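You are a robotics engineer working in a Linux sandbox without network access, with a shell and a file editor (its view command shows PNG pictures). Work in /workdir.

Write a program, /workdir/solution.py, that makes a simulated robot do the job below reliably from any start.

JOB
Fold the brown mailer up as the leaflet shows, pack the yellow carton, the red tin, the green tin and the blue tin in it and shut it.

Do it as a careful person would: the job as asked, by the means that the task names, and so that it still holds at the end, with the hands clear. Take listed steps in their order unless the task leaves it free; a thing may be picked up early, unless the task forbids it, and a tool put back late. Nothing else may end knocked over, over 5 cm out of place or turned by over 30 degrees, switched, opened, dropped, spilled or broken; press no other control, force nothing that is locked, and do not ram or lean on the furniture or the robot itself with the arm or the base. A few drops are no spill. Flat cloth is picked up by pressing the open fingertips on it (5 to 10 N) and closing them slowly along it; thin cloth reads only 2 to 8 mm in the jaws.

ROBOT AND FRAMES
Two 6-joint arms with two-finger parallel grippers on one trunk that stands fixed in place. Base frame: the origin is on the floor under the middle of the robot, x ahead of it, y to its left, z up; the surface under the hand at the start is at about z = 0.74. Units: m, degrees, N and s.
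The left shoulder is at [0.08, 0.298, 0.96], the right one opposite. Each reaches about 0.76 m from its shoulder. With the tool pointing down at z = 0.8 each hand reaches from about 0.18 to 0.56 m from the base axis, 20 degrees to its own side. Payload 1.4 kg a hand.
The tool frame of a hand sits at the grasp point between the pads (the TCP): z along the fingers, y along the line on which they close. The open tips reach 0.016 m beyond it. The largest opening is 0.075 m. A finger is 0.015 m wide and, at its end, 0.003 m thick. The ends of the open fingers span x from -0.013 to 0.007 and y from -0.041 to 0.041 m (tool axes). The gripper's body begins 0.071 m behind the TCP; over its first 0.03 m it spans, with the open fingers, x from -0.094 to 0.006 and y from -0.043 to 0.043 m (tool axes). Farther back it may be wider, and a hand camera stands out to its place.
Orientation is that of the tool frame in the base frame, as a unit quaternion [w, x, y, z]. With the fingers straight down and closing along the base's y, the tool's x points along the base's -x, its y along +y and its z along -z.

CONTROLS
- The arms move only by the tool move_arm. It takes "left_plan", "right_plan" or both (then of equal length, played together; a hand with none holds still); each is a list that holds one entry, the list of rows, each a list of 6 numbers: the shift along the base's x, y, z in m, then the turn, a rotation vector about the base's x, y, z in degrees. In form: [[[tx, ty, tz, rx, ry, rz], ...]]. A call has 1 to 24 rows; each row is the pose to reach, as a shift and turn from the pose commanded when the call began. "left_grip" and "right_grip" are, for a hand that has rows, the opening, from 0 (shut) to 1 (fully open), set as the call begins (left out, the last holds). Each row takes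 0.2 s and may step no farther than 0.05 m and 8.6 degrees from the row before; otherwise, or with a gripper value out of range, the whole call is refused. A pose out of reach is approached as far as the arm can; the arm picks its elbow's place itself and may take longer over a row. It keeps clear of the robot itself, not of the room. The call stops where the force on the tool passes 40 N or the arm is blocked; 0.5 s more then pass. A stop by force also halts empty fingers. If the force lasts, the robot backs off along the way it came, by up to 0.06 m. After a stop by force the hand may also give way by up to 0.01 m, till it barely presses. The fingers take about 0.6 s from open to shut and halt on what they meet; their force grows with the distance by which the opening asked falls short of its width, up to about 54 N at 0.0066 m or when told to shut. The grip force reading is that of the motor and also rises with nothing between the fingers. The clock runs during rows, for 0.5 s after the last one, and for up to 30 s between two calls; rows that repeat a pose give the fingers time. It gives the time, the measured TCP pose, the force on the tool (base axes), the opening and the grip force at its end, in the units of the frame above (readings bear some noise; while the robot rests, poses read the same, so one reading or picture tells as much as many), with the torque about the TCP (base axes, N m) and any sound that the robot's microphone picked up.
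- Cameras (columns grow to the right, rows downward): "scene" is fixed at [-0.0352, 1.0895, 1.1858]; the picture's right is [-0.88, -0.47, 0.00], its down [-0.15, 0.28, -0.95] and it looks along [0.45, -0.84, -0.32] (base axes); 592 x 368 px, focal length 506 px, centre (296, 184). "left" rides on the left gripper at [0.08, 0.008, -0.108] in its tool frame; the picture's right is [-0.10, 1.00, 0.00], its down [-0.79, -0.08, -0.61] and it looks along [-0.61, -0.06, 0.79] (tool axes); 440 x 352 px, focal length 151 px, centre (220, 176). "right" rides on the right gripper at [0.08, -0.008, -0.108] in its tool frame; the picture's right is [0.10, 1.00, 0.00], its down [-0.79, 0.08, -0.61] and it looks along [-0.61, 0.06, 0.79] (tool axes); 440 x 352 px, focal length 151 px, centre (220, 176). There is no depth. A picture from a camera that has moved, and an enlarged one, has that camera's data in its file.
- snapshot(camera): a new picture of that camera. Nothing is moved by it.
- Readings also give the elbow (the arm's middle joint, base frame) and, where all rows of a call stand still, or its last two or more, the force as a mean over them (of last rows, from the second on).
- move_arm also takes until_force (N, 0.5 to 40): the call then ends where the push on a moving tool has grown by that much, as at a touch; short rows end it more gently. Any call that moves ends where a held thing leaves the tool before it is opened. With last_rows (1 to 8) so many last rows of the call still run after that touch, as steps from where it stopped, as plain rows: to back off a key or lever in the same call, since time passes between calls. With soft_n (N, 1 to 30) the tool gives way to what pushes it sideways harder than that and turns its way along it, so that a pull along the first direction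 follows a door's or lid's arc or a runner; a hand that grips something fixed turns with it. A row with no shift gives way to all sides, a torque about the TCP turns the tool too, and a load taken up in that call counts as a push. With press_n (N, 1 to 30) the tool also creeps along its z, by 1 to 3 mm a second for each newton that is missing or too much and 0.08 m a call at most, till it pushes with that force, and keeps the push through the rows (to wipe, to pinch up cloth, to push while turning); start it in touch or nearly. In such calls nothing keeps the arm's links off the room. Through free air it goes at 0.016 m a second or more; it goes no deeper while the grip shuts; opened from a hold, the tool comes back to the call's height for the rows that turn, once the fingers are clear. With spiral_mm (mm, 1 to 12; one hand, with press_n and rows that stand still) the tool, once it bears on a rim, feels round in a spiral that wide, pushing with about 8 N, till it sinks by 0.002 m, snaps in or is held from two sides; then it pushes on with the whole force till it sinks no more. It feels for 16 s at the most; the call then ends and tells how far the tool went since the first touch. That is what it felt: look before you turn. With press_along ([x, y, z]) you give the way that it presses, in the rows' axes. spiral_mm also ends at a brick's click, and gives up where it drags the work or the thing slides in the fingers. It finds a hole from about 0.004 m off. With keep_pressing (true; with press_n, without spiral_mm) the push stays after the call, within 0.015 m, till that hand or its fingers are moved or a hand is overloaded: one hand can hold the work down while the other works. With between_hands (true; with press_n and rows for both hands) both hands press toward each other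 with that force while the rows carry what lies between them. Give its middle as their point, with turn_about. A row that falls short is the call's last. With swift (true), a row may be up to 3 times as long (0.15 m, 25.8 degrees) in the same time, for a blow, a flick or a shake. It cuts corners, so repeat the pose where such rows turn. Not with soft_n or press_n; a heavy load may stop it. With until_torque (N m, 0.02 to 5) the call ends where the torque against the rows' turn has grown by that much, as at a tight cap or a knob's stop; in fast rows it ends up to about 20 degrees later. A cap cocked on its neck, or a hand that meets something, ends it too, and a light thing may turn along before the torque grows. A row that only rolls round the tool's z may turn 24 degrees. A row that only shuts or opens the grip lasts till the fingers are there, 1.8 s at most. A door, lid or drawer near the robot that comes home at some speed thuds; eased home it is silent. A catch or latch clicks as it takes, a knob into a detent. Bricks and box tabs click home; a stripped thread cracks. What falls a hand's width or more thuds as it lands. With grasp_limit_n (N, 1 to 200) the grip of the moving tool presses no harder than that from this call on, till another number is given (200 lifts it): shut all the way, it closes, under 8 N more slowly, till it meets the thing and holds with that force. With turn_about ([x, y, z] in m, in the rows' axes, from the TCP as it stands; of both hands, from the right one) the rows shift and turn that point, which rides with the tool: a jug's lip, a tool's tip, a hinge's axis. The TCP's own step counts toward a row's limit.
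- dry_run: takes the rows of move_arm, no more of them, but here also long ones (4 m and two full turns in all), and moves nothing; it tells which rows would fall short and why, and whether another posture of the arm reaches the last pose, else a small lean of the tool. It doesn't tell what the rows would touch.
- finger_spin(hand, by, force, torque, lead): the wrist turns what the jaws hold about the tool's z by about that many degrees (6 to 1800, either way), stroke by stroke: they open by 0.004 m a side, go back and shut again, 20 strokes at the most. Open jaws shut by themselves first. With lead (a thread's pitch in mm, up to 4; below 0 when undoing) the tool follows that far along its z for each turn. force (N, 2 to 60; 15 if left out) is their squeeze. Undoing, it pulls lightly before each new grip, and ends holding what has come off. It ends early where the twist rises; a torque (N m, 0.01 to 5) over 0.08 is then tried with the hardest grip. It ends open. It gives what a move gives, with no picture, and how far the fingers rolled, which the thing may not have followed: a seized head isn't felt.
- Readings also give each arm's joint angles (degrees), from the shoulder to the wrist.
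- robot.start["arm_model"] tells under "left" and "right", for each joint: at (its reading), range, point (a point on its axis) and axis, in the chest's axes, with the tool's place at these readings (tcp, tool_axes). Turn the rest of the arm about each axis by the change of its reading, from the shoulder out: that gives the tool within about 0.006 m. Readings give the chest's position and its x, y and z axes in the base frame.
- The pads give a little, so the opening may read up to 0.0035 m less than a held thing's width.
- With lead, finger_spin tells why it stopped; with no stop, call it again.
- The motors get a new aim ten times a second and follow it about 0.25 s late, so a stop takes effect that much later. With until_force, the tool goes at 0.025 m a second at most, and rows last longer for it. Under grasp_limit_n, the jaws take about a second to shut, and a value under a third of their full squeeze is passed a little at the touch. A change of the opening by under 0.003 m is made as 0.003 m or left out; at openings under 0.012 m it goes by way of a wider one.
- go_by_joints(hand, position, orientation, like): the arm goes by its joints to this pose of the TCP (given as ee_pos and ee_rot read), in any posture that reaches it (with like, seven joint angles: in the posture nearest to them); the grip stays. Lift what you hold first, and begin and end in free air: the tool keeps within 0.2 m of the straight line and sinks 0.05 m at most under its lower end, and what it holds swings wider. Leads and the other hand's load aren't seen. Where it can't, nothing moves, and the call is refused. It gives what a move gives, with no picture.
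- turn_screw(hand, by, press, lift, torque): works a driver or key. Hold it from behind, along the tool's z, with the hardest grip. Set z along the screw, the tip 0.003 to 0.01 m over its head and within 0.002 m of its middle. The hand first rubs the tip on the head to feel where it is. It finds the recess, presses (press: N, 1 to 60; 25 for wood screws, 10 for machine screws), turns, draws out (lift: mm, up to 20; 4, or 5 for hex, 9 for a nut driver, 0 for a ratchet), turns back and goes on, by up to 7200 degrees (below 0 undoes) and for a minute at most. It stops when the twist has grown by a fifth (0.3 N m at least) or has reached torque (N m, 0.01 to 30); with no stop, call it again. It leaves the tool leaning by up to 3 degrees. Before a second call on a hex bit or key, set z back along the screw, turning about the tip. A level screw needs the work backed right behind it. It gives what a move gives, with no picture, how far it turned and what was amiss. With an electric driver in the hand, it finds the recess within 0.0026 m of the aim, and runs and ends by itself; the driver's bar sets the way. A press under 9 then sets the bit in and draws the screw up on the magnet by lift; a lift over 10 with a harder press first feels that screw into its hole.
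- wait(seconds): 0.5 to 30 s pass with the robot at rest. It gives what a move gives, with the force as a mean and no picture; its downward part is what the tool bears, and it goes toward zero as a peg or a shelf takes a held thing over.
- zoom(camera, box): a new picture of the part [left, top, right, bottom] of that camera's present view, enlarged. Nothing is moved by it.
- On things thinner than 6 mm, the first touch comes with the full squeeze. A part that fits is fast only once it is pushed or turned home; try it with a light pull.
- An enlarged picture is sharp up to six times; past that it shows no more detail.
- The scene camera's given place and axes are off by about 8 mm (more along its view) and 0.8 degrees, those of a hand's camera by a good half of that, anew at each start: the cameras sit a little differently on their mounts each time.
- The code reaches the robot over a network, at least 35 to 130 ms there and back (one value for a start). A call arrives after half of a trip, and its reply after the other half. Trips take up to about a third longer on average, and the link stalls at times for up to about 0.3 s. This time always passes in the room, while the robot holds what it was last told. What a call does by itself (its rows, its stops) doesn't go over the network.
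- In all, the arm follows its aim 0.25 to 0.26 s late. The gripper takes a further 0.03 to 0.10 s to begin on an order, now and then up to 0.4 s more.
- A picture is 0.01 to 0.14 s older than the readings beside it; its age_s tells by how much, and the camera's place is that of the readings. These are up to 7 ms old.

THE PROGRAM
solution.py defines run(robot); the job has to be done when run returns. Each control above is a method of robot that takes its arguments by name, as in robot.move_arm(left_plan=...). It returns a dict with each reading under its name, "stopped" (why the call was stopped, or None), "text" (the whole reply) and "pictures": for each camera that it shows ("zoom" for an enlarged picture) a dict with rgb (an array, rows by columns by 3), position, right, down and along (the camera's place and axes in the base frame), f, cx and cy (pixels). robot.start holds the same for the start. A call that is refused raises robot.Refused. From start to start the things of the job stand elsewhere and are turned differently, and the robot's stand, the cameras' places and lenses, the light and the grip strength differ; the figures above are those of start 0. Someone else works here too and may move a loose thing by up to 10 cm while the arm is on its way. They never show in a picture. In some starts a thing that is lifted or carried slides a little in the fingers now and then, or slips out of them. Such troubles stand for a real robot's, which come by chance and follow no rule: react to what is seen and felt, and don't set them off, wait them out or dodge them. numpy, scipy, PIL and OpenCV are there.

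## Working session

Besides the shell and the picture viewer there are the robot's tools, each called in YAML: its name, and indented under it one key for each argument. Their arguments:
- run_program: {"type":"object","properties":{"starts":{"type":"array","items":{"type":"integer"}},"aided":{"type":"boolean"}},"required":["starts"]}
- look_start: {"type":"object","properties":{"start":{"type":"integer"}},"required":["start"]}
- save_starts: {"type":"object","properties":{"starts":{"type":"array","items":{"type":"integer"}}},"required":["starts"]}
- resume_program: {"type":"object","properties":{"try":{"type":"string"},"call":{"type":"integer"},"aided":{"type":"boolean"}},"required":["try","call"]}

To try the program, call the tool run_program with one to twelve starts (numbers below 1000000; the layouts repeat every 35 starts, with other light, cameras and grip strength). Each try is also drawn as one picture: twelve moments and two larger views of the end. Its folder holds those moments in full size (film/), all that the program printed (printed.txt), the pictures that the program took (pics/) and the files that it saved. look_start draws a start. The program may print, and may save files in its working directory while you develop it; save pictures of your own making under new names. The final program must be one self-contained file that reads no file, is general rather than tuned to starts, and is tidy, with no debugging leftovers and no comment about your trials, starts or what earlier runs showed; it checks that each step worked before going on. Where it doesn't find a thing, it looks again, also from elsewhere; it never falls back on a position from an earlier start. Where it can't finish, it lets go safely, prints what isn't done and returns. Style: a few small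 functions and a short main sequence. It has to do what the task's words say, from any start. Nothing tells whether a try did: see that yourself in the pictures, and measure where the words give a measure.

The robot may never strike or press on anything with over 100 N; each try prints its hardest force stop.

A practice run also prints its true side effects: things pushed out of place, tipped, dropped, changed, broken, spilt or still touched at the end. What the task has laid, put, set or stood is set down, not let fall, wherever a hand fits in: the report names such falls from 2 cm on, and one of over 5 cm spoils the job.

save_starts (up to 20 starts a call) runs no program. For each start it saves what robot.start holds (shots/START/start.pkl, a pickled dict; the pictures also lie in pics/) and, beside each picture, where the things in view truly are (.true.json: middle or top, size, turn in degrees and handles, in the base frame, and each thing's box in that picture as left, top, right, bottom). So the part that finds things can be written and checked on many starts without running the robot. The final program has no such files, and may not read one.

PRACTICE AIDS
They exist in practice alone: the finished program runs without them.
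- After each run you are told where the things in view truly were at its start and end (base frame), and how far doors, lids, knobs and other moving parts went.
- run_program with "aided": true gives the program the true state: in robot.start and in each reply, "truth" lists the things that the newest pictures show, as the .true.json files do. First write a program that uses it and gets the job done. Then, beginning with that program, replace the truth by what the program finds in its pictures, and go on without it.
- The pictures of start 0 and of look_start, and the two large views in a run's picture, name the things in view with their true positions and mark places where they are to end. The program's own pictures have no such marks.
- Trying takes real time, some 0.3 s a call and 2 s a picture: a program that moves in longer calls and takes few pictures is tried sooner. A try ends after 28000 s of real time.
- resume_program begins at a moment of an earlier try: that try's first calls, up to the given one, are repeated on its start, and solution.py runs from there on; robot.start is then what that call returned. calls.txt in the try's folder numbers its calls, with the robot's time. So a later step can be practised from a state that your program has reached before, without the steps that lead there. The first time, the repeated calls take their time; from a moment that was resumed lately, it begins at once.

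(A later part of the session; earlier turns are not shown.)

run_program:
  starts: [14]
  aided: true

```text
start 14: the program ran to its end; ended at 166 s after 103 calls; force stops 0; side effects: none; picture: runs/008_start14/film.png
truly, at the start (base frame, m): brown mailer middle [0.372, 0.043, 0.741], turned -92.0 degrees; yellow carton middle [0.529, -0.175, 0.751], turned -54.0 degrees; brown mailer inside top [0.376, 0.043, 0.743], turned -92.0 degrees; red tin middle [0.313, 0.359, 0.75], turned 120.0 degrees; green tin middle [0.526, 0.245, 0.75], turned -123.0 degrees; blue tin middle [0.27, -0.25, 0.75], turned -76.0 degrees; brown mailer right front ear middle [0.272, -0.082, 0.741], turned to -0.0 degrees (shut 90.0, open 0.0); brown mailer right outer wall middle [0.367, -0.093, 0.741], turned to 0.0 degrees (shut 90.0, open 0.0); brown mailer front wall middle [0.276, 0.047, 0.741], turned to 0.0 degrees (shut 90.0, open 0.0); brown mailer right wall top middle [0.365, -0.129, 0.741], turned to 0.0 degrees (shut 90.0, open 0.0); brown mailer right inner wall middle [0.364, -0.164, 0.741], turned to 0.0 degrees (shut 90.0, open 0.0); brown mailer left front ear middle [0.282, 0.175, 0.741], turned to -0.0 degrees (shut 90.0, open 0.0); brown mailer left outer wall middle [0.378, 0.179, 0.741], turned to 0.0 degrees (shut 90.0, open 0.0); brown mailer left wall top middle [0.379, 0.215, 0.741], turned to 0.0 degrees (shut 90.0, open 0.0); brown mailer right back ear middle [0.462, -0.089, 0.741], turned to 0.0 degrees (shut 90.0, open 0.0); brown mailer left inner wall middle [0.381, 0.25, 0.741], turned to 0.0 degrees (shut 90.0, open 0.0)
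truly, at the end (base frame, m): brown mailer middle [0.372, 0.043, 0.741], turned -92.0 degrees; yellow carton middle [0.529, -0.175, 0.751], turned -54.0 degrees; brown mailer inside top [0.376, 0.043, 0.743], turned -92.0 degrees; red tin middle [0.313, 0.359, 0.75], turned 120.0 degrees; green tin middle [0.526, 0.245, 0.75], turned -123.0 degrees; blue tin middle [0.27, -0.25, 0.75], turned -76.0 degrees; brown mailer left outer wall middle [0.378, 0.179, 0.742], turned to 0.0 degrees (shut 90.0, open 0.0); brown mailer left wall top middle [0.379, 0.215, 0.742], turned to -0.0 degrees (shut 90.0, open 0.0); brown mailer left back ear middle [0.473, 0.168, 0.742], turned to 0.0 degrees (shut 90.0, open 0.0); brown mailer back wall middle [0.469, 0.039, 0.742], turned to 0.0 degrees (shut 90.0, open 0.0); brown mailer left front ear middle [0.282, 0.175, 0.742], turned to 0.0 degrees (shut 90.0, open 0.0); brown mailer front wall middle [0.276, 0.047, 0.742], turned to 0.0 degrees (shut 90.0, open 0.0); brown mailer left inner wall middle [0.381, 0.25, 0.742], turned to -0.0 degrees (shut 90.0, open 0.0); brown mailer left lid wing middle [0.569, 0.151, 0.741], turned to 0.0 degrees (shut 90.0, open 0.0); brown mailer lid middle [0.563, 0.035, 0.741], turned to -0.0 degrees (shut 90.0, open 0.0); brown mailer right outer wall middle [0.367, -0.093, 0.741], turned to 0.0 degrees (shut 90.0, open 0.0)
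truly, parts that move: brown mailer right front ear turns from 90 (shut) to 0 (open) degrees: -0 at the start, -0 to -0 on the way, -0 at the end; brown mailer right outer wall turns from 90 (shut) to 0 (open) degrees: 0 at the start, 0 to 0 on the way, 0 at the end; brown mailer front wall turns from 90 (shut) to 0 (open) degrees: 0 at the start, 0 to 0 on the way, 0 at the end; brown mailer right wall top turns from 90 (shut) to 0 (open) degrees: 0 at the start, 0 to 0 on the way, 0 at the end; brown mailer right inner wall turns from 90 (shut) to 0 (open) degrees: 0 at the start, 0 to 0 on the way, 0 at the end; brown mailer left front ear turns from 90 (shut) to 0 (open) degrees: -0 at the start, -0 to -0 on the way, 0 at the end; brown mailer left outer wall turns from 90 (shut) to 0 (open) degrees: 0 at the start, 0 to 0 on the way, 0 at the end; brown mailer left wall top turns from 90 (shut) to 0 (open) degrees: 0 at the start, 0 to 0 on the way, -0 at the end
left True 9 0.43303739238684114 [-0.  -0.3  0.5 -0.1  0.1 -2.1 -0.  -0.  -0.7  0.4 -0.   0.  -3.5 -0.5  3.9 -0.  -0.   0.1] [-6.5 -1.4  7.8]
right True 18 0.4694892882331961 [-0.5  0.3  0.8  1.1 -0.8  1.3  1.3  0.4  0.5 -0.7 -0.7 -0.1 -5.7 -2.3  5.6 -0.1 -0.1  0. ] [-8.5 -2.1  8.6]
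54.056429862976074 [368.   42.8  -2.6] [372.  43.  -2. 741.   0.]
== cal: call 45
right look [ 0.3 -0.  -0.5] tip model [-0.8  0.8 25.8] seen [ 0.1  0.3 25.3] 164 [-0.5 -2.3 -1.7] stopped in row 3 (ri
right look [ 1.1 -0.3 -0.6] tip model [ 0.3  0.9 28.6] seen [ 0.9  0.3 27.8] 177 [ 3.3  2.2 -1.9] stopped in row 3 (ri
right look [ 1.2 -0.7 -2.2] tip model [-1.1 -1.  28. ] seen [ 0.7 -1.4 26.8] 192 [-6.8 -4.5  1.7] stopped in row 2 (ri
right look [ 0.4 -0.2 -1.1] tip model [ 0.2 -0.3  6.6] seen [ 0.7 -0.3  5.6] 143 [ 2.6  1.3 -0.4] stopped in row 11 (r
left look [ 0.3  0.6 -0.2] tip model [-1.5 -1.4 25.6] seen [-0.7 -0.2 25.5] 158 [ 3.3 -1.4 -0.7] stopped in row 3 (le
left look [ 0.1 -0.1  0.4] tip model [ 1.4 -0.4  3.9] seen [ 2.3 -1.   4. ] 147 [-1.8  0.8  2.9] stopped in row 11 (l
left look [ 1.  -0.7 -0.8] tip model [-0.9  0.9 26.8] seen [-0.   0.5 25.6] 196 [ 2.  -1.2 -0.8] stopped in row 3 (le
left look [-0.2 -0.7 -0.1] tip model [ 0.3  1.3 10.6] seen [ 0.4  0.7 10.3] 146 [ 3.7 -0.1 -3.1] stopped in row 8 (le
```

```bash
cd /workdir && ls -la . src dev runs | head -100 && wc -l src/*.py && cat src/10_geometry.py src/20_mailer.py
```

```text
.:
total 76
drwxr-xr-x  9 agent agent  4096 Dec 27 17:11 .
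drwxr-xr-x 22 root  root   4096 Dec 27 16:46 ..
drwxr-xr-x  2 agent agent  4096 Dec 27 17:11 __pycache__
drwxr-xr-x  2 agent agent  4096 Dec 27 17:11 dev
drwxr-xr-x  2 agent agent  4096 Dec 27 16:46 pics
drwxr-xr-x 10 agent agent  4096 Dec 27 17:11 runs
drwxr-xr-x 22 agent agent  4096 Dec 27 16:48 shots
-rw-r--r--  1 agent agent 40214 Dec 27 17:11 solution.py
drwxr-xr-x  2 agent agent  4096 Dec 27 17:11 src
drwxr-xr-x  3 agent agent  4096 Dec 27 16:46 start0

dev:
total 52
drwxr-xr-x 2 agent agent 4096 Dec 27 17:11 .
drwxr-xr-x 9 agent agent 4096 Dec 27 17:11 ..
-rw-r--r-- 1 agent agent  878 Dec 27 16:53 an.py
-rw-r--r-- 1 agent agent 3657 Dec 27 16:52 base.py
-rw-r--r-- 1 agent agent 1215 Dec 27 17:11 e1.py
-rw-r--r-- 1 agent agent 2835 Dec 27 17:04 flat.py
-rw-r--r-- 1 agent agent 3958 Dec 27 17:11 harness.py
-rw-r--r-- 1 agent agent  710 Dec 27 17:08 lib.py
-rwxr-xr-x 1 agent agent  123 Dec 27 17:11 mk.sh
-rw-r--r-- 1 agent agent 3479 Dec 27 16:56 rig0.py
-rw-r--r-- 1 agent agent 1130 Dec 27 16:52 sheet.py
-rw-r--r-- 1 agent agent  465 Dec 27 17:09 t.py
-rw-r--r-- 1 agent agent 1503 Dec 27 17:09 t2.py

runs:
total 40
drwxr-xr-x 10 agent agent 4096 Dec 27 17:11 .
drwxr-xr-x  9 agent agent 4096 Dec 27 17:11 ..
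drwxr-xr-x  4 agent agent 4096 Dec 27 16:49 002_start3
drwxr-xr-x  4 agent agent 4096 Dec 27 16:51 003_start3
drwxr-xr-x  4 agent agent 4096 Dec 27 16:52 004_start3
drwxr-xr-x  4 agent agent 4096 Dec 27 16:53 005_start5
drwxr-xr-x  4 agent agent 4096 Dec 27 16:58 006_start3
drwxr-xr-x  4 agent agent 4096 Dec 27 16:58 006_start5
drwxr-xr-x  4 agent agent 4096 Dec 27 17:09 007_start4
drwxr-xr-x  4 agent agent 4096 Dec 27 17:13 008_start14

src:
total 56
drwxr-xr-x 2 agent agent 4096 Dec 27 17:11 .
drwxr-xr-x 9 agent agent 4096 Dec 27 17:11 ..
-rw-r--r-- 1 agent agent 4725 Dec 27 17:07 10_geometry.py
-rw-r--r-- 1 agent agent 5337 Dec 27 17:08 20_mailer.py
-rw-r--r-- 1 agent agent 7580 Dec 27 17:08 30_vision.py
-rw-r--r-- 1 agent agent 4431 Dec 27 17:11 40_arm.py
-rw-r--r-- 1 agent agent 7255 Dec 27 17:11 50_cell.py
-rw-r--r-- 1 agent agent 5713 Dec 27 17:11 60_calibrate.py
  147 src/10_geometry.py
  113 src/20_mailer.py
  137 src/30_vision.py
  102 src/40_arm.py
  149 src/50_cell.py
  113 src/60_calibrate.py
  761 total
import cv2
import numpy as np
from scipy.ndimage import map_coordinates
from scipy.optimize import least_squares
from scipy.spatial.transform import Rotation

SIDE = {'left': 1, 'right': -1}
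OTHER = {'left': 'right', 'right': 'left'}
TABLE = 0.74
X, Y, Z = np.eye(3)


class Failed(Exception):
    """A step could not be done."""


# ---------------------------------------------------------------- geometry

def unit(v):
    v = np.asarray(v, float)
    return v / np.maximum(np.linalg.norm(v, axis=-1, keepdims=True), 1e-12)


def dot(a, b):
    return (a * b).sum(-1)


def sind(deg):
    return np.sin(np.radians(deg))


def cosd(deg):
    return np.cos(np.radians(deg))


def angle(y, x):
    return np.degrees(np.arctan2(y, x))


def rot(axis, deg):
    return Rotation.from_rotvec(unit(axis) * np.radians(deg)).as_matrix()


def rotvec(R):
    return Rotation.from_matrix(R).as_rotvec(degrees=True)


def pose(p=(0, 0, 0), R=np.eye(3)):
    p, R = np.asarray(p, float), np.asarray(R, float)
    T = np.zeros(np.broadcast_shapes(p.shape[:-1], R.shape[:-2]) + (4, 4))
    T[..., :3, :3], T[..., :3, 3], T[..., 3, 3] = R, p, 1
    return T


def small(x):
    """A pose from a shift in mm and a rotation vector in degrees."""
    return pose(np.asarray(x[:3]) / 1000, cv2.Rodrigues(np.radians(np.asarray(x[3:6], float)))[0])


def inv(T):
    R = np.swapaxes(T[..., :3, :3], -1, -2)
    return pose(-(R @ T[..., :3, 3:])[..., 0], R)


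def apply(T, points):
    return np.asarray(points, float) @ T[:3, :3].T + T[:3, 3]


def turn_about(point, axis, deg):
    R = cv2.Rodrigues(unit(axis) * np.radians(deg))[0]
    return pose(point - R @ point, R)


def offset(A, B):
    """Shift (m) and turn (degrees) that lead from pose A to pose B."""
    return np.r_[B[:3, 3] - A[:3, 3], rotvec(B[:3, :3] @ A[:3, :3].T)]


def shifted(A, step):
    return pose(A[:3, 3] + step[:3], cv2.Rodrigues(np.radians(step[3:]))[0] @ A[:3, :3])


def distance(A, B):
    step = offset(A, B)
    return np.linalg.norm(step[:3]), np.linalg.norm(step[3:])


def on_table(x, y, yaw):
    return pose([x, y, TABLE], rot(Z, yaw))


def axes(z, x_hint):
    z = unit(z)
    x = unit(x_hint - z * dot(z, x_hint)[..., None])
    return np.stack([x, np.cross(z, x), z], -1)


DOWN = axes(-Z, -X)


# ---------------------------------------------------------------- arm kinematics

UPPER_ARM, FOREARM, FOREARM_BEND, WRIST_LINK = 0.264, 0.2522, 13.78, 0.074
WRIST = np.array([-0.0441, 0, -0.1665])
JOINT_RANGE = np.array([[-148, 173], [-88, 118], [2, 175], [-88, 88], [2, 178], [-118, 118]], float)


def arm_plane(side, swing):
    heading = -side * swing[..., None]
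    return cosd(heading) * X + sind(heading) * Y, cosd(heading) * Y - sind(heading) * X


def forward(side, q):
    """Tool pose, and shoulder, elbow, wrist joint and wrist centre, for joint angles q."""
    out, across = arm_plane(side, q[..., 0])
    pitch = np.cumsum(q[..., 1:4], -1) - [0, FOREARM_BEND, 0]
    links = [sind(pitch[..., i, None]) * out + cosd(pitch[..., i, None]) * Z for i in range(3)]
    joints = [np.array([0.06, 0.3 * side, 0.96]) + 0.02 * out]
    for link, length in zip(links, (UPPER_ARM, FOREARM, WRIST_LINK)):
        joints.append(joints[-1] + length * link)
    z = sind(q[..., 4, None]) * links[2] - side * cosd(q[..., 4, None]) * across
    level = np.cross(across, links[2])
    R = axes(z, cosd(q[..., 5, None]) * level - side * sind(q[..., 5, None]) * np.cross(z, level))
    return pose(joints[-1] - R @ WRIST, R), np.stack(joints, -2)


def inverse(side, T):
    """Joint angles for tool poses T; out of reach shows as an elbow angle below its range."""
    x, z = T[..., :3, 0], T[..., :3, 2]
    wrist = T[..., :3, 3] + T[..., :3, :3] @ WRIST - [0.06, 0.3 * side, 0.96]
    swing = -side * angle(wrist[..., 1], wrist[..., 0])
    out, across = arm_plane(side, np.asarray(swing))
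    link = unit(z - across * dot(z, across)[..., None])
    level = np.cross(across, link)
    joint = wrist - WRIST_LINK * link - 0.02 * out
    bend = (dot(joint, joint) - UPPER_ARM ** 2 - FOREARM ** 2) / (2 * UPPER_ARM * FOREARM)
    elbow = np.degrees(np.arccos(np.clip(bend, -1, 1)))
    lift = angle(dot(joint, out), joint[..., 2]) - angle(FOREARM * sind(elbow), UPPER_ARM + FOREARM * cosd(elbow))
    elbow = elbow + FOREARM_BEND - 300 * np.maximum(bend - 0.97, 0)
    pitch = angle(dot(link, out), link[..., 2]) % 360
    return np.stack([swing, lift, elbow, pitch - lift - elbow, angle(dot(z, link), -side * dot(z, across)),
                     angle(-side * dot(x, np.cross(z, level)), dot(x, level))], -1)


def joint_room(q):
    """Degrees left to the nearest joint limit."""
    return np.minimum(q - JOINT_RANGE[:, 0], JOINT_RANGE[:, 1] - q).min(-1)


# ---------------------------------------------------------------- the mailer as a tree of hinged panels

CARD = 0.0028


class Panel:
    """A convex piece of the flat blank (mm; x runs from front to lid, y to the left), hinged along its first edge."""

    def __init__(self, parent, outline, creases=(0,), mirror=(1, 1)):
        self.parent, self.creases = parent, creases
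        self.outline = np.c_[np.array(outline) * mirror / 1000, np.full(len(outline), CARD / 2)]
        self.edges = np.roll(self.outline, -1, 0) - self.outline
        normals = unit(np.cross(self.edges, Z))
        self.normals = normals * np.sign(dot(normals, self.outline - self.outline.mean(0)))[:, None]
        self.hinge = self.outline[:2].mean(0)
        self.out = -self.normals[0]
        self.axis = np.cross(self.out, Z)

    def beyond(self, points):
        """How far points of the flat blank lie outside the outline (negative within)."""
        return (points @ self.normals.T - dot(self.normals, self.outline)).max(-1)


def blank():
    wall = [(64, -100), (64, 100), (128.6, 100), (128.6, -100)]
    ear = [(127.3, 100), (66.8, 100), (67.5, 157), (70, 160.3), (111.5, 160.3), (125.5, 134)]
    tuck = [(253.3, -88), (253.3, 88), (296, 88), (308.5, 82.5), (313.8, 70), (313.8, -70), (308.5, -82.5), (296, -88)]
    wing = [(248.7, 91.6), (130.5, 91.6), (140, 114.6), (160, 133.6), (185, 148.4), (229, 148.4)]
    panels = {
        'base': Panel(None, [(-64, -103.2), (-64, 103.2), (64, 103.2), (64, -103.2)], (0, 1, 2, 3)),
        'front': Panel('base', wall, (0, 1, 3), (-1, 1)),
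        'back': Panel('base', wall, (0, 1, 2, 3)),
        'lid': Panel('back', [(128.6, -91.6), (128.6, 91.6), (253.3, 91.6), (253.3, -91.6)], (0, 1, 2, 3)),
        'tuck': Panel('lid', tuck)}
    for name, s in SIDE.items():
        panels.update({
            name + ' front ear': Panel('front', ear, mirror=(-1, s)),
            name + ' back ear': Panel('back', ear, mirror=(1, s)),
            name + ' wing': Panel('lid', wing, mirror=(1, s)),
            name + ' outer': Panel('base', [(-65.3, 103.2), (65.3, 103.2), (65.3, 168.3), (-65.3, 168.3)], (0, 2), (1, s)),
            name + ' top': Panel(name + ' outer', [(-62, 168.3), (62, 168.3), (62, 175.2), (-62, 175.2)], (0, 2), (1, s)),
            name + ' inner': Panel(name + ' top', [(-61.7, 175.2), (61.7, 175.2), (58.8, 238.5), (-58.8, 238.5)],
                                   mirror=(1, s))})
    return panels


PANELS = blank()
HINGES = list(PANELS)[1:]


def lineage(name):
    return [name] + lineage(PANELS[name].parent) if name != 'base' else []


class Mailer:
    """Where the mailer stands and how far each crease is folded (degrees)."""

    def __init__(self, place, angles=None):
        self.place = place
        self.angles = dict.fromkeys(HINGES, 0.0) | (angles or {})
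        self.frames = {'base': place}
        for name in HINGES:
            panel = PANELS[name]
            self.frames[name] = self.frames[panel.parent] @ turn_about(panel.hinge, panel.axis, self.angles[name])

    def folded(self, angles):
        return Mailer(self.place, self.angles | angles)

    def point(self, name, along, out, above=0.0):
        """A point of a panel: along its hinge, out from it, and above its inner face."""
        panel = PANELS[name]
        return apply(self.frames[name], panel.hinge + along * np.abs(panel.axis) + out * panel.out + above * Z)

    def way(self, name, vector):
        return self.frames[name][:3, :3] @ vector

    def clearance(self, points, names=PANELS):
        """Distance from the points to the nearest of these panels."""
        least = np.full(points.shape[:-1], np.inf)
        for name in names:
            local = apply(inv(self.frames[name]), points)
            least = np.minimum(least, np.hypot(np.maximum(PANELS[name].beyond(local), 0), local[..., 2] - CARD / 2))
        return least - CARD / 2

    def hits(self, eye, points):
        """For each panel, where rays from the eye meet it: 1 at the given points, infinite for a miss."""
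        shares = []
        for name, panel in PANELS.items():
            back = inv(self.frames[name])
            start, ray = apply(back, eye), (points - eye) @ back[:3, :3].T
            share = (CARD / 2 - start[2]) / (ray[:, 2] + 1e-12)
            shares.append(np.where((share > 0) & (panel.beyond(start + share[:, None] * ray) < 0), share, np.inf))
        return np.array(shares).T


def edge_samples():
    """Points along all panel edges: panel number, place, outward normal, and whether the edge is a crease."""
    rows = []
    for number, panel in enumerate(PANELS.values()):
        for i, (start, edge, normal) in enumerate(zip(panel.outline, panel.edges, panel.normals)):
            length = np.linalg.norm(edge)
            for step in np.arange(0.004, length - 0.003, 0.004):
                p = start + edge * step / length
                notch, tab = p[0] < -0.128 and abs(p[1]) < 0.013, abs(p[1]) > 0.238 and 0.019 < abs(p[0]) < 0.05
                if not notch and not tab:
                    rows.append((number, p, normal, i in panel.creases))
    return [np.array(column) for column in zip(*rows)]


EDGE_PANEL, EDGE_POINT, EDGE_NORMAL, EDGE_CREASE = edge_samples()
CARRIES = np.array([[hinge in lineage(name) for hinge in HINGES] for name in PANELS])
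```

```bash
cd /workdir && cat src/30_vision.py src/40_arm.py
```

```text
# ---------------------------------------------------------------- seeing the mailer

def stated_pose(picture):
    R = Rotation.from_matrix(np.array([picture['right'], picture['down'], picture['along']]).T).as_matrix()
    return pose(picture['position'], R)


class View:
    """A picture, the best guess of its camera's pose, and the doubt of that guess (mm, degrees)."""

    def __init__(self, picture, camera=None, doubt=(15, 4)):
        self.guess = self.camera = stated_pose(picture) if camera is None else camera
        self.doubt = np.repeat(doubt, 3)
        self.f, self.centre = picture['f'], np.array([picture['cx'], picture['cy']]) - 0.5
        self.rgb = cv2.GaussianBlur(picture['rgb'].astype(np.float32), (0, 0), 0.7)
        red, _, blue = np.moveaxis(self.rgb, -1, 0)
        self.warmth = (red - blue) / (red + blue + 10)
        self.tone = red - 0.5 * blue

    def project(self, points):
        local = apply(inv(self.camera), points)
        return self.f * local[..., :2] / np.maximum(local[..., 2:], 1e-3) + self.centre

    def rays(self, pixels):
        flat = (np.asarray(pixels, float) - self.centre) / self.f
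        return np.concatenate([flat, np.ones_like(flat[..., :1])], -1) @ self.camera[:3, :3].T

    def on_level(self, pixels, height):
        rays = self.rays(pixels)
        return self.camera[:3, 3] + rays * (height - self.camera[2, 3]) / np.minimum(rays[..., 2:], -1e-3)

    @staticmethod
    def sample(image, pixels, outside=np.nan):
        return map_coordinates(image, [pixels[..., 1], pixels[..., 0]], order=1, cval=outside)


def outline_in(view, mailer):
    """The mailer's edge points that stand against the background in this view, with their normals in the picture."""
    frames, eye = np.array(list(mailer.frames.values()))[EDGE_PANEL], view.camera[:3, 3]
    points = (frames[:, :3, :3] @ EDGE_POINT[..., None])[..., 0] + frames[:, :3, 3]
    out, face = (frames[:, :3, :3] @ EDGE_NORMAL[..., None])[..., 0], frames[:, :3, 2]
    across = unit(np.cross(np.cross(out, face), points - eye))
    across *= np.sign(dot(across, out))[:, None]
    points = points + CARD / 2 * np.where(EDGE_CREASE[:, None], across, face * np.sign(dot(face, eye - points))[:, None])
    pixels = view.project(points)
    good = (apply(inv(view.camera), points)[:, 2] > 0.03) & np.isfinite(view.sample(view.tone, pixels))
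    good[good] = np.isinf(mailer.hits(eye, (points + 0.002 * across)[good]).min(1))
    good[good] = np.isfinite(mailer.hits(eye, (points - 0.004 * across)[good]).min(1))
    along = unit(view.project(points + 0.001 * np.cross(out, face)) - pixels)
    normals = along[:, ::-1] * [1, -1]
    normals *= np.sign(dot(normals, view.project(points + 0.001 * across) - pixels))[:, None]
    return points[good], normals[good], EDGE_PANEL[good]


def edge_misses(view, points, normals, reach):
    """How far along its normal the edge of the card lies from each point (pixels; not a number where none shows)."""
    steps = np.linspace(-reach, reach, 61)
    line = view.project(points)[:, None] + steps[:, None] * normals[:, None]

    def read(image, shift):
        return view.sample(image, line + shift * normals[:, None])

    card_ends = (read(view.warmth, -3) > 0.1) & (read(view.warmth, 4) < -0.06)
    drop = np.nan_to_num(np.where(card_ends, read(view.tone, -1) - read(view.tone, 1), 0))
    best = (drop * (1 - 0.3 * (steps / reach) ** 2)).argmax(1)
    return np.where((drop.max(1) > 10) & (best > 0) & (best < 60), steps[best], np.nan)


def edge_rows(view, mailer, reach):
    """Misses of the outline, and how they change with the mailer's place, its creases and the camera's pose."""
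    points, normals, panels = outline_in(view, mailer)
    misses = edge_misses(view, points, normals, reach)
    points, normals, panels, misses = (a[np.isfinite(misses)] for a in (points, normals, panels, misses))
    local = apply(inv(view.camera), points)
    pull = np.c_[normals, -dot(normals, local[:, :2]) / local[:, 2]] * view.f / local[:, 2:] @ view.camera[:3, :3].T

    def turning(centre, axis):
        return np.radians(dot(pull, np.cross(axis, points - centre)))

    columns = [pull[:, 0] / 1000, pull[:, 1] / 1000, turning(mailer.place[:3, 3], Z)]
    columns += [turning(mailer.point(name, 0, 0), mailer.way(name, PANELS[name].axis)) * CARRIES[panels, i]
                for i, name in enumerate(HINGES)]
    camera = np.c_[-pull / 1000, np.array([-turning(view.camera[:3, 3], axis) for axis in (X, Y, Z)]).T]
    return misses, np.array(columns).T, camera


def fit_mailer(views, guess, loose=None, slide=(5, 2), reaches=(16, 16, 10, 10, 6, 4, 3, 3)):
    """Fit the mailer and the cameras to the edges in the views.

    loose gives the doubt of crease angles (degrees), slide that of the place (mm, degrees).
    Returns the mailer, with the doubt that is left and the number of edge points that agree.
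    """
    doubt = np.r_[slide[0], slide[0], slide[1], [(loose or {}).get(name, 0.01) for name in HINGES],
                  np.ravel([view.doubt for view in views])]
    own, x, mailer = 3 + len(HINGES), np.zeros(len(doubt)), guess
    for reach in reaches:
        firmness, push, agree = np.diag(doubt ** -2.0), -x / doubt ** 2, 0
        for i, view in enumerate(views):
            misses, shape, camera = edge_rows(view, mailer, reach)
            rows = np.zeros((len(misses), len(x)))
            rows[:, :own], rows[:, own + 6 * i:own + 6 * i + 6] = shape, camera
            scatter, step = max(reach / 4, 0.6), np.zeros(len(x))
            for _ in range(4):
                weights = 0.3 / (scatter ** 2 + (misses - rows @ step) ** 2)
                step = np.linalg.solve(np.diag(doubt ** -2.0) + rows.T * weights @ rows, rows.T @ (weights * misses))
            firmness, push = firmness + rows.T * weights @ rows, push + rows.T @ (weights * misses)
            agree += (np.abs(misses) < 1).sum()
        x += np.linalg.solve(firmness, push)
        mailer = Mailer(shifted(guess.place, np.r_[x[:2] / 1000, 0, 0, 0, x[2]]),
                        {name: guess.angles[name] + change for name, change in zip(HINGES, x[3:])})
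        for view, change in zip(views, x[own:].reshape(-1, 6)):
            view.camera = shifted(view.guess, np.r_[change[:3] / 1000, change[3:]])
    left = np.sqrt(np.diag(np.linalg.inv(firmness)))
    mailer.doubt, mailer.agree = dict(zip(['x', 'y', 'yaw'] + HINGES, left)), agree
    return mailer


def find_blank(views, yaws=np.arange(-180, 180, 4)):
    """Rough place of the flat blank: the best match of its shape with brown on blue in the views."""
    cell = 0.005
    grid = np.stack(np.meshgrid(np.arange(-0.3, 1.1, cell), np.arange(-0.7, 0.7, cell), TABLE, indexing='ij'), -1)[:, :, 0]
    evidence = 0
    for view in views:
        warmth = view.sample(view.warmth, view.project(grid), 0)
        evidence = evidence + (warmth > 0.14) * 1.0 - (warmth < -0.1)
    span = np.arange(-68, 69) * cell
    around = np.stack(np.meshgrid(span, span, 0, indexing='ij'), -1)[:, :, 0]
    beyond = np.min([panel.beyond(around) for panel in PANELS.values()], 0)
    shape = np.where(beyond < 0.001, 1, np.where(beyond < 0.04, -1, 0)).astype(np.float32)
    best = (-np.inf,)
    for yaw in yaws:
        turned = cv2.warpAffine(shape, cv2.getRotationMatrix2D((68, 68), float(yaw), 1), shape.shape)
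        _, score, _, (j, i) = cv2.minMaxLoc(cv2.matchTemplate(evidence.astype(np.float32), turned, cv2.TM_CCORR))
        best = max(best, (score, *grid[i + 68, j + 68, :2], yaw))
    return Mailer(on_table(*best[1:])), best[0] / (shape != 0).sum()


# ---------------------------------------------------------------- one arm: its true pose and the room it takes

TIP = np.array([0, 0, 0.016])
FULL_GAP = 0.075


def finger_balls():
    """Balls (x, y, z, radius) that fill one finger, with its pad on y = 0."""
    balls = []
    for up, thick, wide in [(2, 4, 13), (6, 4, 17), (10, 4, 20), (15, 5, 25), (20, 5, 29), (26, 6, 34), (33, 8, 40),
                            (42, 12, 48), (53, 17, 60), (68, 22, 95)]:
        count = int(np.ceil((wide - thick) / max(thick, 5))) + 1
        balls += [(x, max(thick / 2 - 1, 0), 16 - up, thick / 2) for x in np.linspace(6 - thick / 2, 6 - wide + thick / 2, count)]
    return np.array(balls) / 1000


FINGER = finger_balls()
HAND = np.array([(x, y, -76, 14) for x in (-8, -32, -56, -80) for y in (-26, 0, 26)]
                + [(-44, 0, z, 31) for z in (-105, -135, -165)] + [(-80, 0, -100, 16), (90, 0, -120, 22)]
                + [(x, 0, -120, 11) for x in (0, 20, 40, 60)]) / 1000


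def hand_balls(gap):
    finger = FINGER + [0, gap / 2, 0, 0]
    return np.vstack([finger, finger * [1, -1, 1, 1], HAND])


class Arm:
    """The motors' readings of an arm, and the corrections that turn them into its true pose."""

    def __init__(self, name, start):
        self.name, self.side = name, SIDE[name]
        self.read(start)
        self.command = self.reading
        self.mount = inv(self.reading) @ stated_pose(start['pictures'][name])
        self.eye = self.mount
        self.errors = np.zeros(18)
        self.nudge = np.zeros(6)
        self.lag = np.zeros(3)

    def read(self, reply):
        w, x, y, z = reply[self.name + '_ee_rot']
        self.reading = pose(reply[self.name + '_ee_pos'], Rotation.from_quat([x, y, z, w]).as_matrix())
        self.q = inverse(self.side, self.reading)
        self.gap = reply[self.name + '_finger_gap']
        self.force = np.array(reply[self.name + '_wrist_force'])

    def ends(self, errors):
        """Corrections at the shoulder and at the hand."""
        shoulder = pose([0.06, 0.3 * self.side, 0.96])
        return shoulder @ small(errors[6:12]) @ inv(shoulder), small(errors[12:]) @ self.mount @ inv(self.eye)

    def tool_at(self, q, errors=None):
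        errors = self.errors if errors is None else errors
        base, hand = self.ends(errors)
        return pose(self.nudge[:3]) @ base @ forward(self.side, q + errors[:6])[0] @ hand

    def joints_for(self, tools):
        base, hand = self.ends(self.errors)
        return inverse(self.side, inv(base) @ pose(-self.nudge[:3]) @ tools @ inv(hand)) - self.errors[:6]

    @property
    def tool(self):
        return self.tool_at(self.q)

    @property
    def camera(self):
        return self.tool @ self.eye

    def balls(self, q, gap=None):
        """Centres and radii of balls that fill the hand and the arm at joint angles q."""
        tools, joints = self.tool_at(q), forward(self.side, q + self.errors[:6])[1]
        hand = hand_balls(self.gap if gap is None else gap)
        centres = [hand[:, :3] @ np.swapaxes(tools[..., :3, :3], -1, -2) + tools[..., None, :3, 3]]
        radii = [hand[:, 3]]
        for i, (count, radius) in enumerate([(5, 0.042), (7, 0.037), (2, 0.035)]):
            share = np.linspace(0, 1, count, endpoint=False)[:, None]
            centres.append(joints[..., i, None, :] * (1 - share) + joints[..., i + 1, None, :] * share)
            radii.append([radius] * count)
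        motor = unit(np.cross(joints[..., 3, :] - joints[..., 2, :], arm_plane(self.side, q[..., 0])[1]))
        centres.append((joints[..., 3, :] + 0.052 * motor)[..., None, :])
        return np.concatenate(centres, -2), np.concatenate(radii + [[0.038]])


def box_distance(points, low, high):
    return np.linalg.norm(np.maximum(np.maximum(np.array(low) - points, points - np.array(high)), 0), axis=-1)


def ball_gaps(first, second):
    """Least gap between each posture's balls and a second, fixed set of balls."""
    (centres, radii), (others, sizes) = first, second
    square = dot(centres, centres)[..., None] + dot(others, others) - 2 * centres @ others.T
    return (np.sqrt(np.maximum(square, 0)) - sizes - radii[:, None]).min((-1, -2))


def coarse(balls):
    """The same balls without most of the small ones in the fingers."""
    centres, radii = balls
    keep = (radii > 0.005) | (np.arange(len(radii)) % 4 == 0)
    return centres[..., keep, :], np.maximum(radii[keep], 0.006)
```

```bash
cd /workdir && cat src/50_cell.py src/60_calibrate.py
```

```text
# ---------------------------------------------------------------- both arms in the room

LEAFLET_WIDTH, LEAFLET_HEIGHT, LEAFLET_LEAN = 0.425, 0.27, 0.13


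class Cell:
    """The robot and what it knows of the table."""

    def __init__(self, robot):
        self.robot = robot
        self.arms = {name: Arm(name, robot.start) for name in SIDE}
        self.scene = View(robot.start['pictures']['scene'], doubt=(8, 0.8))
        self.mailer, self.leaflet, self.items = None, None, {}
        self.random = np.random.default_rng(0)

    def other(self, arm):
        return self.arms[OTHER[arm.name]]

    def fixed_gaps(self, balls):
        """Least gap of each posture to the robot's plate and post, the leaflet and the things on the table."""
        centres, radii = balls
        gaps = np.minimum(box_distance(centres, (-0.08, -0.44, 0.8), (0.16, 0.44, 0.86)),
                          box_distance(centres, (-0.08, -0.03, 0.8), (-0.01, 0.03, 2))) - 0.006
        if self.leaflet is not None:
            x, y, z = np.moveaxis(apply(inv(self.leaflet), centres), -1, 0)
            face = (z * LEAFLET_LEAN - x * LEAFLET_HEIGHT) / np.hypot(LEAFLET_LEAN, LEAFLET_HEIGHT)
            gaps = np.minimum(gaps, np.max([face, -y, y - LEAFLET_WIDTH, z - LEAFLET_HEIGHT], 0) - 0.005)
        for item in self.items.values():
            gaps = np.minimum(gaps, item.distance(centres))
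        return (gaps - radii).min(-1)

    def gaps(self, arm, q, gap=None):
        """Least gap of each posture to anything, the table, the mailer and the other arm included."""
        centres, radii = balls = arm.balls(q, gap)
        other = self.other(arm)
        gaps = np.minimum(centres[..., 2] - TABLE, self.mailer.clearance(centres)) - radii
        return np.min([gaps.min(-1), self.fixed_gaps(balls), ball_gaps(coarse(balls), coarse(other.balls(other.q))) - 0.01], 0)

    def play(self, arm, joints, grip=None, **options):
        """Send postures as rows. Returns why the arm stopped early, or None."""
        rows = forward(arm.side, joints)[0]
        rows[:, :3, 3] += arm.lag
        if grip is not None:
            options[arm.name + '_grip'] = grip / FULL_GAP
        steps, last = [], arm.command
        for row in rows:
            shift, turn = distance(last, row)
            count = int(max(shift / 0.048, turn / 8.3)) + 1
            steps += [shifted(last, offset(last, row) * (i + 1) / count) for i in range(count)]
            last = row
        for first in range(0, len(steps), 24):
            part = steps[first:first + 24]
            reply = self.robot.move_arm(**{arm.name + '_plan': [[offset(arm.command, row).tolist() for row in part]]}, **options)
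            self.note(reply)
            why = reply['stopped'] or next((line for line in reply['text'].split('\n') if 'out of reach' in line), None)
            arm.command = arm.reading if why else part[-1]
            if why:
                arm.lag = np.zeros(3)
                return why
        return None

    def note(self, reply):
        self.reply = reply
        for arm in self.arms.values():
            arm.read(reply)

    def follow(self, arm, tools, pace=0.005, rest=1, **options):
        """Move the tool through these true poses on straight lines, by pace a row."""
        rows, last = [], arm.tool_at(inverse(arm.side, pose(-arm.lag) @ arm.command))
        for tool in tools:
            shift, turn = distance(last, tool)
            count = max(int(np.ceil(max(shift / pace, turn / min(pace * 800, 7)))), 1)
            rows += [shifted(last, offset(last, tool) * (i + 1) / count) for i in range(count)]
            last = tool
        return self.play(arm, arm.joints_for(np.array(rows + rows[-1:] * rest)), **options)

    def settle(self, arm, tool, within=0.0008):
        """In free air, take out what the soft joints stay behind their aim."""
        for _ in range(3):
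            miss = tool[:3, 3] - arm.tool[:3, 3]
            if np.linalg.norm(miss) < within:
                break
            arm.lag = np.clip(arm.lag + miss, -0.008, 0.008)
            self.follow(arm, [tool])

    def route(self, arm, goal, gap=None, room=0.02):
        """Postures that lead to the goal posture clear of everything, or None."""
        start = arm.q
        near = np.minimum(self.gaps(arm, np.array([start, goal]), gap) - 0.002, room)

        def line(a, b):
            return np.linspace(a, b, int(np.abs(b - a).max() / 1.5) + 2)

        def free(a, b):
            q = line(a, b)
            need = np.min([near[i] + 0.001 * np.abs(q - end).max(1) for i, end in enumerate((start, goal))], 0)
            return all((self.gaps(arm, q[i::3], gap) >= np.minimum(need[i::3], room)).all() for i in range(min(3, len(q))))

        corners = search_route(start, goal, free, self.random)
        return corners and np.vstack([line(a, b)[1:] for a, b in zip(corners, corners[1:])])

    def travel(self, arm, tool, grip=None, exact=False):
        """Bring the tool to a true pose through free air."""
        goal = arm.joints_for(tool)
        for _ in range(3):
            joints = self.route(arm, goal, None if grip is None else max(grip, arm.gap))
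            if joints is None:
                break
            arm.lag = np.zeros(3)
            why = self.play(arm, np.vstack([joints[2::3], goal, goal]), grip)
            if not why:
                return self.settle(arm, tool) if exact else None
            print('on the way:', why)
        raise Failed(f'the {arm.name} hand finds no free way')

    def park(self, arm):
        self.travel(arm, pose([0.27, 0.36 * arm.side, 0.98], rot(Y, -10) @ DOWN))

    def view(self, arm, box=None, doubt=(1.5, 0.2)):
        if box is None:
            return View(self.robot.snapshot(camera=arm.name)['pictures'][arm.name], arm.camera, doubt)
        return View(self.robot.zoom(camera=arm.name, box=[int(b) for b in box])['pictures']['zoom'], arm.camera, doubt)


def search_route(start, goal, free, random):
    """Corners of a free way between two postures: two random trees grow till they meet."""
    if free(start, goal):
        return [start, goal]
    trees = [[[start]], [[goal]]]
    for turn in range(600):
        grown, facing = trees[turn % 2], trees[1 - turn % 2]
        aim = start + random.random() * (goal - start) + random.normal(0, 1, 6) * [25, 25, 25, 25, 20, 30]
        aim = np.clip(aim - [0, 15, 0, 0, 0, 0], JOINT_RANGE[:, 0] + [5, 5, 35, 5, 20, 5], JOINT_RANGE[:, 1] - 5)
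        branch = min(grown, key=lambda way: np.linalg.norm(way[-1] - aim))
        step = branch[-1] + (aim - branch[-1]) * min(1, random.choice([8, 25, 50]) / np.linalg.norm(aim - branch[-1]))
        if not free(branch[-1], step):
            continue
        grown.append(branch + [step])
        meeting = min(facing, key=lambda way: np.linalg.norm(way[-1] - step))
        if free(step, meeting[-1]):
            corners = (grown[-1] + meeting[::-1])[::1 - 2 * (turn % 2)]
            short = [0]
            while short[-1] < len(corners) - 1:
                short.append(next(j for j in range(len(corners) - 1, short[-1], -1)
                                  if j == short[-1] + 1 or free(corners[short[-1]], corners[j])))
            return [corners[i] for i in short]
    return None


# ---------------------------------------------------------------- learning where the hands truly are

FINGERTIP = np.array([0.005, 0.0383, 0.0155])
ERROR_SIZES = np.array([2, 2, 2, 3, 3, 3, 8, 8, 8, 1, 1, 1, 8, 8, 8, 0.5, 0.5, 0.5])


def calibration_postures(cell, arm, count):
    """Postures, as unlike each other as may be, from which the hand's camera sees much of the flat blank."""
    draw = cell.random.uniform
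    tools = np.array([cell.mailer.place @ pose([draw(-0.08, 0.15), draw(-0.08, 0.18) * arm.side, draw(0.1, 0.19)],
                                               rot(Y, draw(-30, 25)) @ rot(X, draw(-45, 15) * arm.side)
                                               @ rot(Z, draw(-100, 100)) @ DOWN) for _ in range(1500)])
    joints = arm.joints_for(tools)
    local = inv(tools @ arm.eye) @ cell.mailer.place @ np.c_[EDGE_POINT[~EDGE_CREASE], np.ones((~EDGE_CREASE).sum())].T
    seen = ((np.abs(local[:, 0]) < 1.3 * local[:, 2]) & (local[:, 1] > -local[:, 2]) & (local[:, 1] < 0)).mean(1)
    joints = joints[(joint_room(joints) > 8) & (joints[:, 2] > 40) & (seen > 0.4)][:200]
    joints = joints[cell.gaps(arm, joints) > 0.05]
    chosen = [joints[np.linalg.norm(joints - arm.q, axis=1).argmin()]]
    while len(chosen) < count:
        chosen.append(joints[np.linalg.norm((joints[:, None] - chosen) * [2, 1, 1, 1, 1.5, 0.6], axis=2).min(1).argmax()])
    ordered = [chosen.pop(0)]
    while chosen:
        ordered.append(chosen.pop(int(np.abs(np.array(chosen) - ordered[-1]).max(1).argmin())))
    return ordered


def fit_arms(cell, sightings):
    """Fit both arms' errors and the blank's place to sightings (arm, joints, camera pose on the blank)."""
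    arms, guess = list(cell.arms.values()), cell.mailer.place

    def place(x):
        return shifted(guess, np.r_[x[:2] / 1000, 0, 0, 0, x[2]])

    def misses(x):
        errors = dict(zip(arms, x[3:].reshape(2, -1)))
        rows = [offset(arm.tool_at(q, errors[arm]), place(x) @ camera @ inv(arm.eye)) * np.repeat([1000, 7], 3)
                for arm, q, camera in sightings]
        return np.r_[np.ravel(rows), x[:3] / 30, x[3:] / np.tile(ERROR_SIZES, 2)]

    fit = least_squares(misses, np.r_[0, 0, 0, arms[0].errors, arms[1].errors], loss='soft_l1', f_scale=2, max_nfev=12)
    for arm, errors in zip(arms, fit.x[3:].reshape(2, -1)):
        arm.errors = errors
    cell.mailer = Mailer(place(fit.x))
    return np.median(np.abs(fit.fun[:6 * len(sightings)]))


def fingertip_in(view, expected):
    """The pixel of the dark fingertip that points up in the picture near the expected pixel."""
    grey = view.rgb.mean(2)
    finger = (np.abs(view.warmth) < 0.1) & (grey < 130)
    _, labels, stats, _ = cv2.connectedComponentsWithStats(cv2.morphologyEx(finger.astype(np.uint8), cv2.MORPH_OPEN, np.ones((3, 3))))
    bottom = labels[-2][labels[-2] > 0]
    if not len(bottom):
        return None
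    rows, columns = np.nonzero(labels == np.bincount(bottom).argmax())
    top, middle = rows.min(), int(columns[rows <= rows.min() + 4].mean())
    if np.hypot(middle - expected[0], top - expected[1]) > 100 or top < 12 or not 20 < middle < grey.shape[1] - 20:
        return None
    patch = grey[top - 10:top + 12, middle - 16:middle + 17]
    bright, dark = np.median(patch[:5]), np.median(patch[-5:, 14:19])
    if bright < dark + 40:
        return None
    cover = np.clip((bright - patch) / (bright - dark) * 1.6 - 0.3, 0, 1)
    depth = cover.sum(0).max()
    end = cover[len(cover) - int(depth):][:6].sum(0)
    return np.array([middle - 16 + end @ np.arange(len(end)) / end.sum(), top + 11.5 - depth])


def find_fingertips(cell, arm):
    """Correct the camera's place on the hand by where it sees the open fingertips against the card."""
    tips, found = FINGERTIP * [[1, 1, 1], [1, -1, 1]], []
    for tip in tips:
        local = apply(inv(arm.mount), tip)
        u, v = 151 * local[:2] / local[2] + [220, 176]
        view = cell.view(arm, [u - 40, v - 32, u + 40, v + 32])
        view.camera = arm.mount
        pixel = fingertip_in(view, view.project(tip))
        if pixel is None:
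            return False
        found.append(unit(view.rays(pixel)))
    aside = [np.eye(3) - np.outer(ray, ray) for ray in found]
    arm.eye = pose(np.linalg.solve(sum(aside), sum(a @ tip for a, tip in zip(aside, tips))), arm.mount[:3, :3])
    return True


def tips_over_card(cell, arm):
    for tip in FINGERTIP * [[1, 1, 1], [1, -1, 1]]:
        around = apply(arm.tool, tip + 0.012 * np.array([X, -X, Y, -Y]))
        if np.isinf(cell.mailer.hits(arm.camera[:3, 3], around).min(1)).any():
            return False
    return True


def calibrate(cell):
    """Look at the flat blank from many postures, and so learn the errors of both arms and of the scene camera."""
    sightings = []
    for arm in cell.arms.values():
        cell.park(cell.other(arm))
        tips_found = False
        for q in calibration_postures(cell, arm, 9):
            cell.travel(arm, arm.tool_at(q), FULL_GAP)
            view = cell.view(arm, doubt=(15, 4))
            rough = find_blank([view], angle(*cell.mailer.place[[1, 0], 0]) + np.arange(-10, 11, 2))[0]
            if fit_mailer([view], rough, slide=(0.01, 0.01)).agree > 100:
                sightings.append((arm, arm.q, inv(rough.place) @ view.camera))
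                scatter = fit_arms(cell, sightings)
            if not tips_found and tips_over_card(cell, arm):
                tips_found = find_fingertips(cell, arm)
        print(arm.name, tips_found, len(sightings), scatter, arm.errors, (arm.eye - arm.mount)[:3, 3] * 1000)
    fit_mailer([cell.scene], cell.mailer, slide=(0.01, 0.01), reaches=(25, 25, 16, 8, 8, 6, 4, 3, 3))
    cell.sightings = sightings
```

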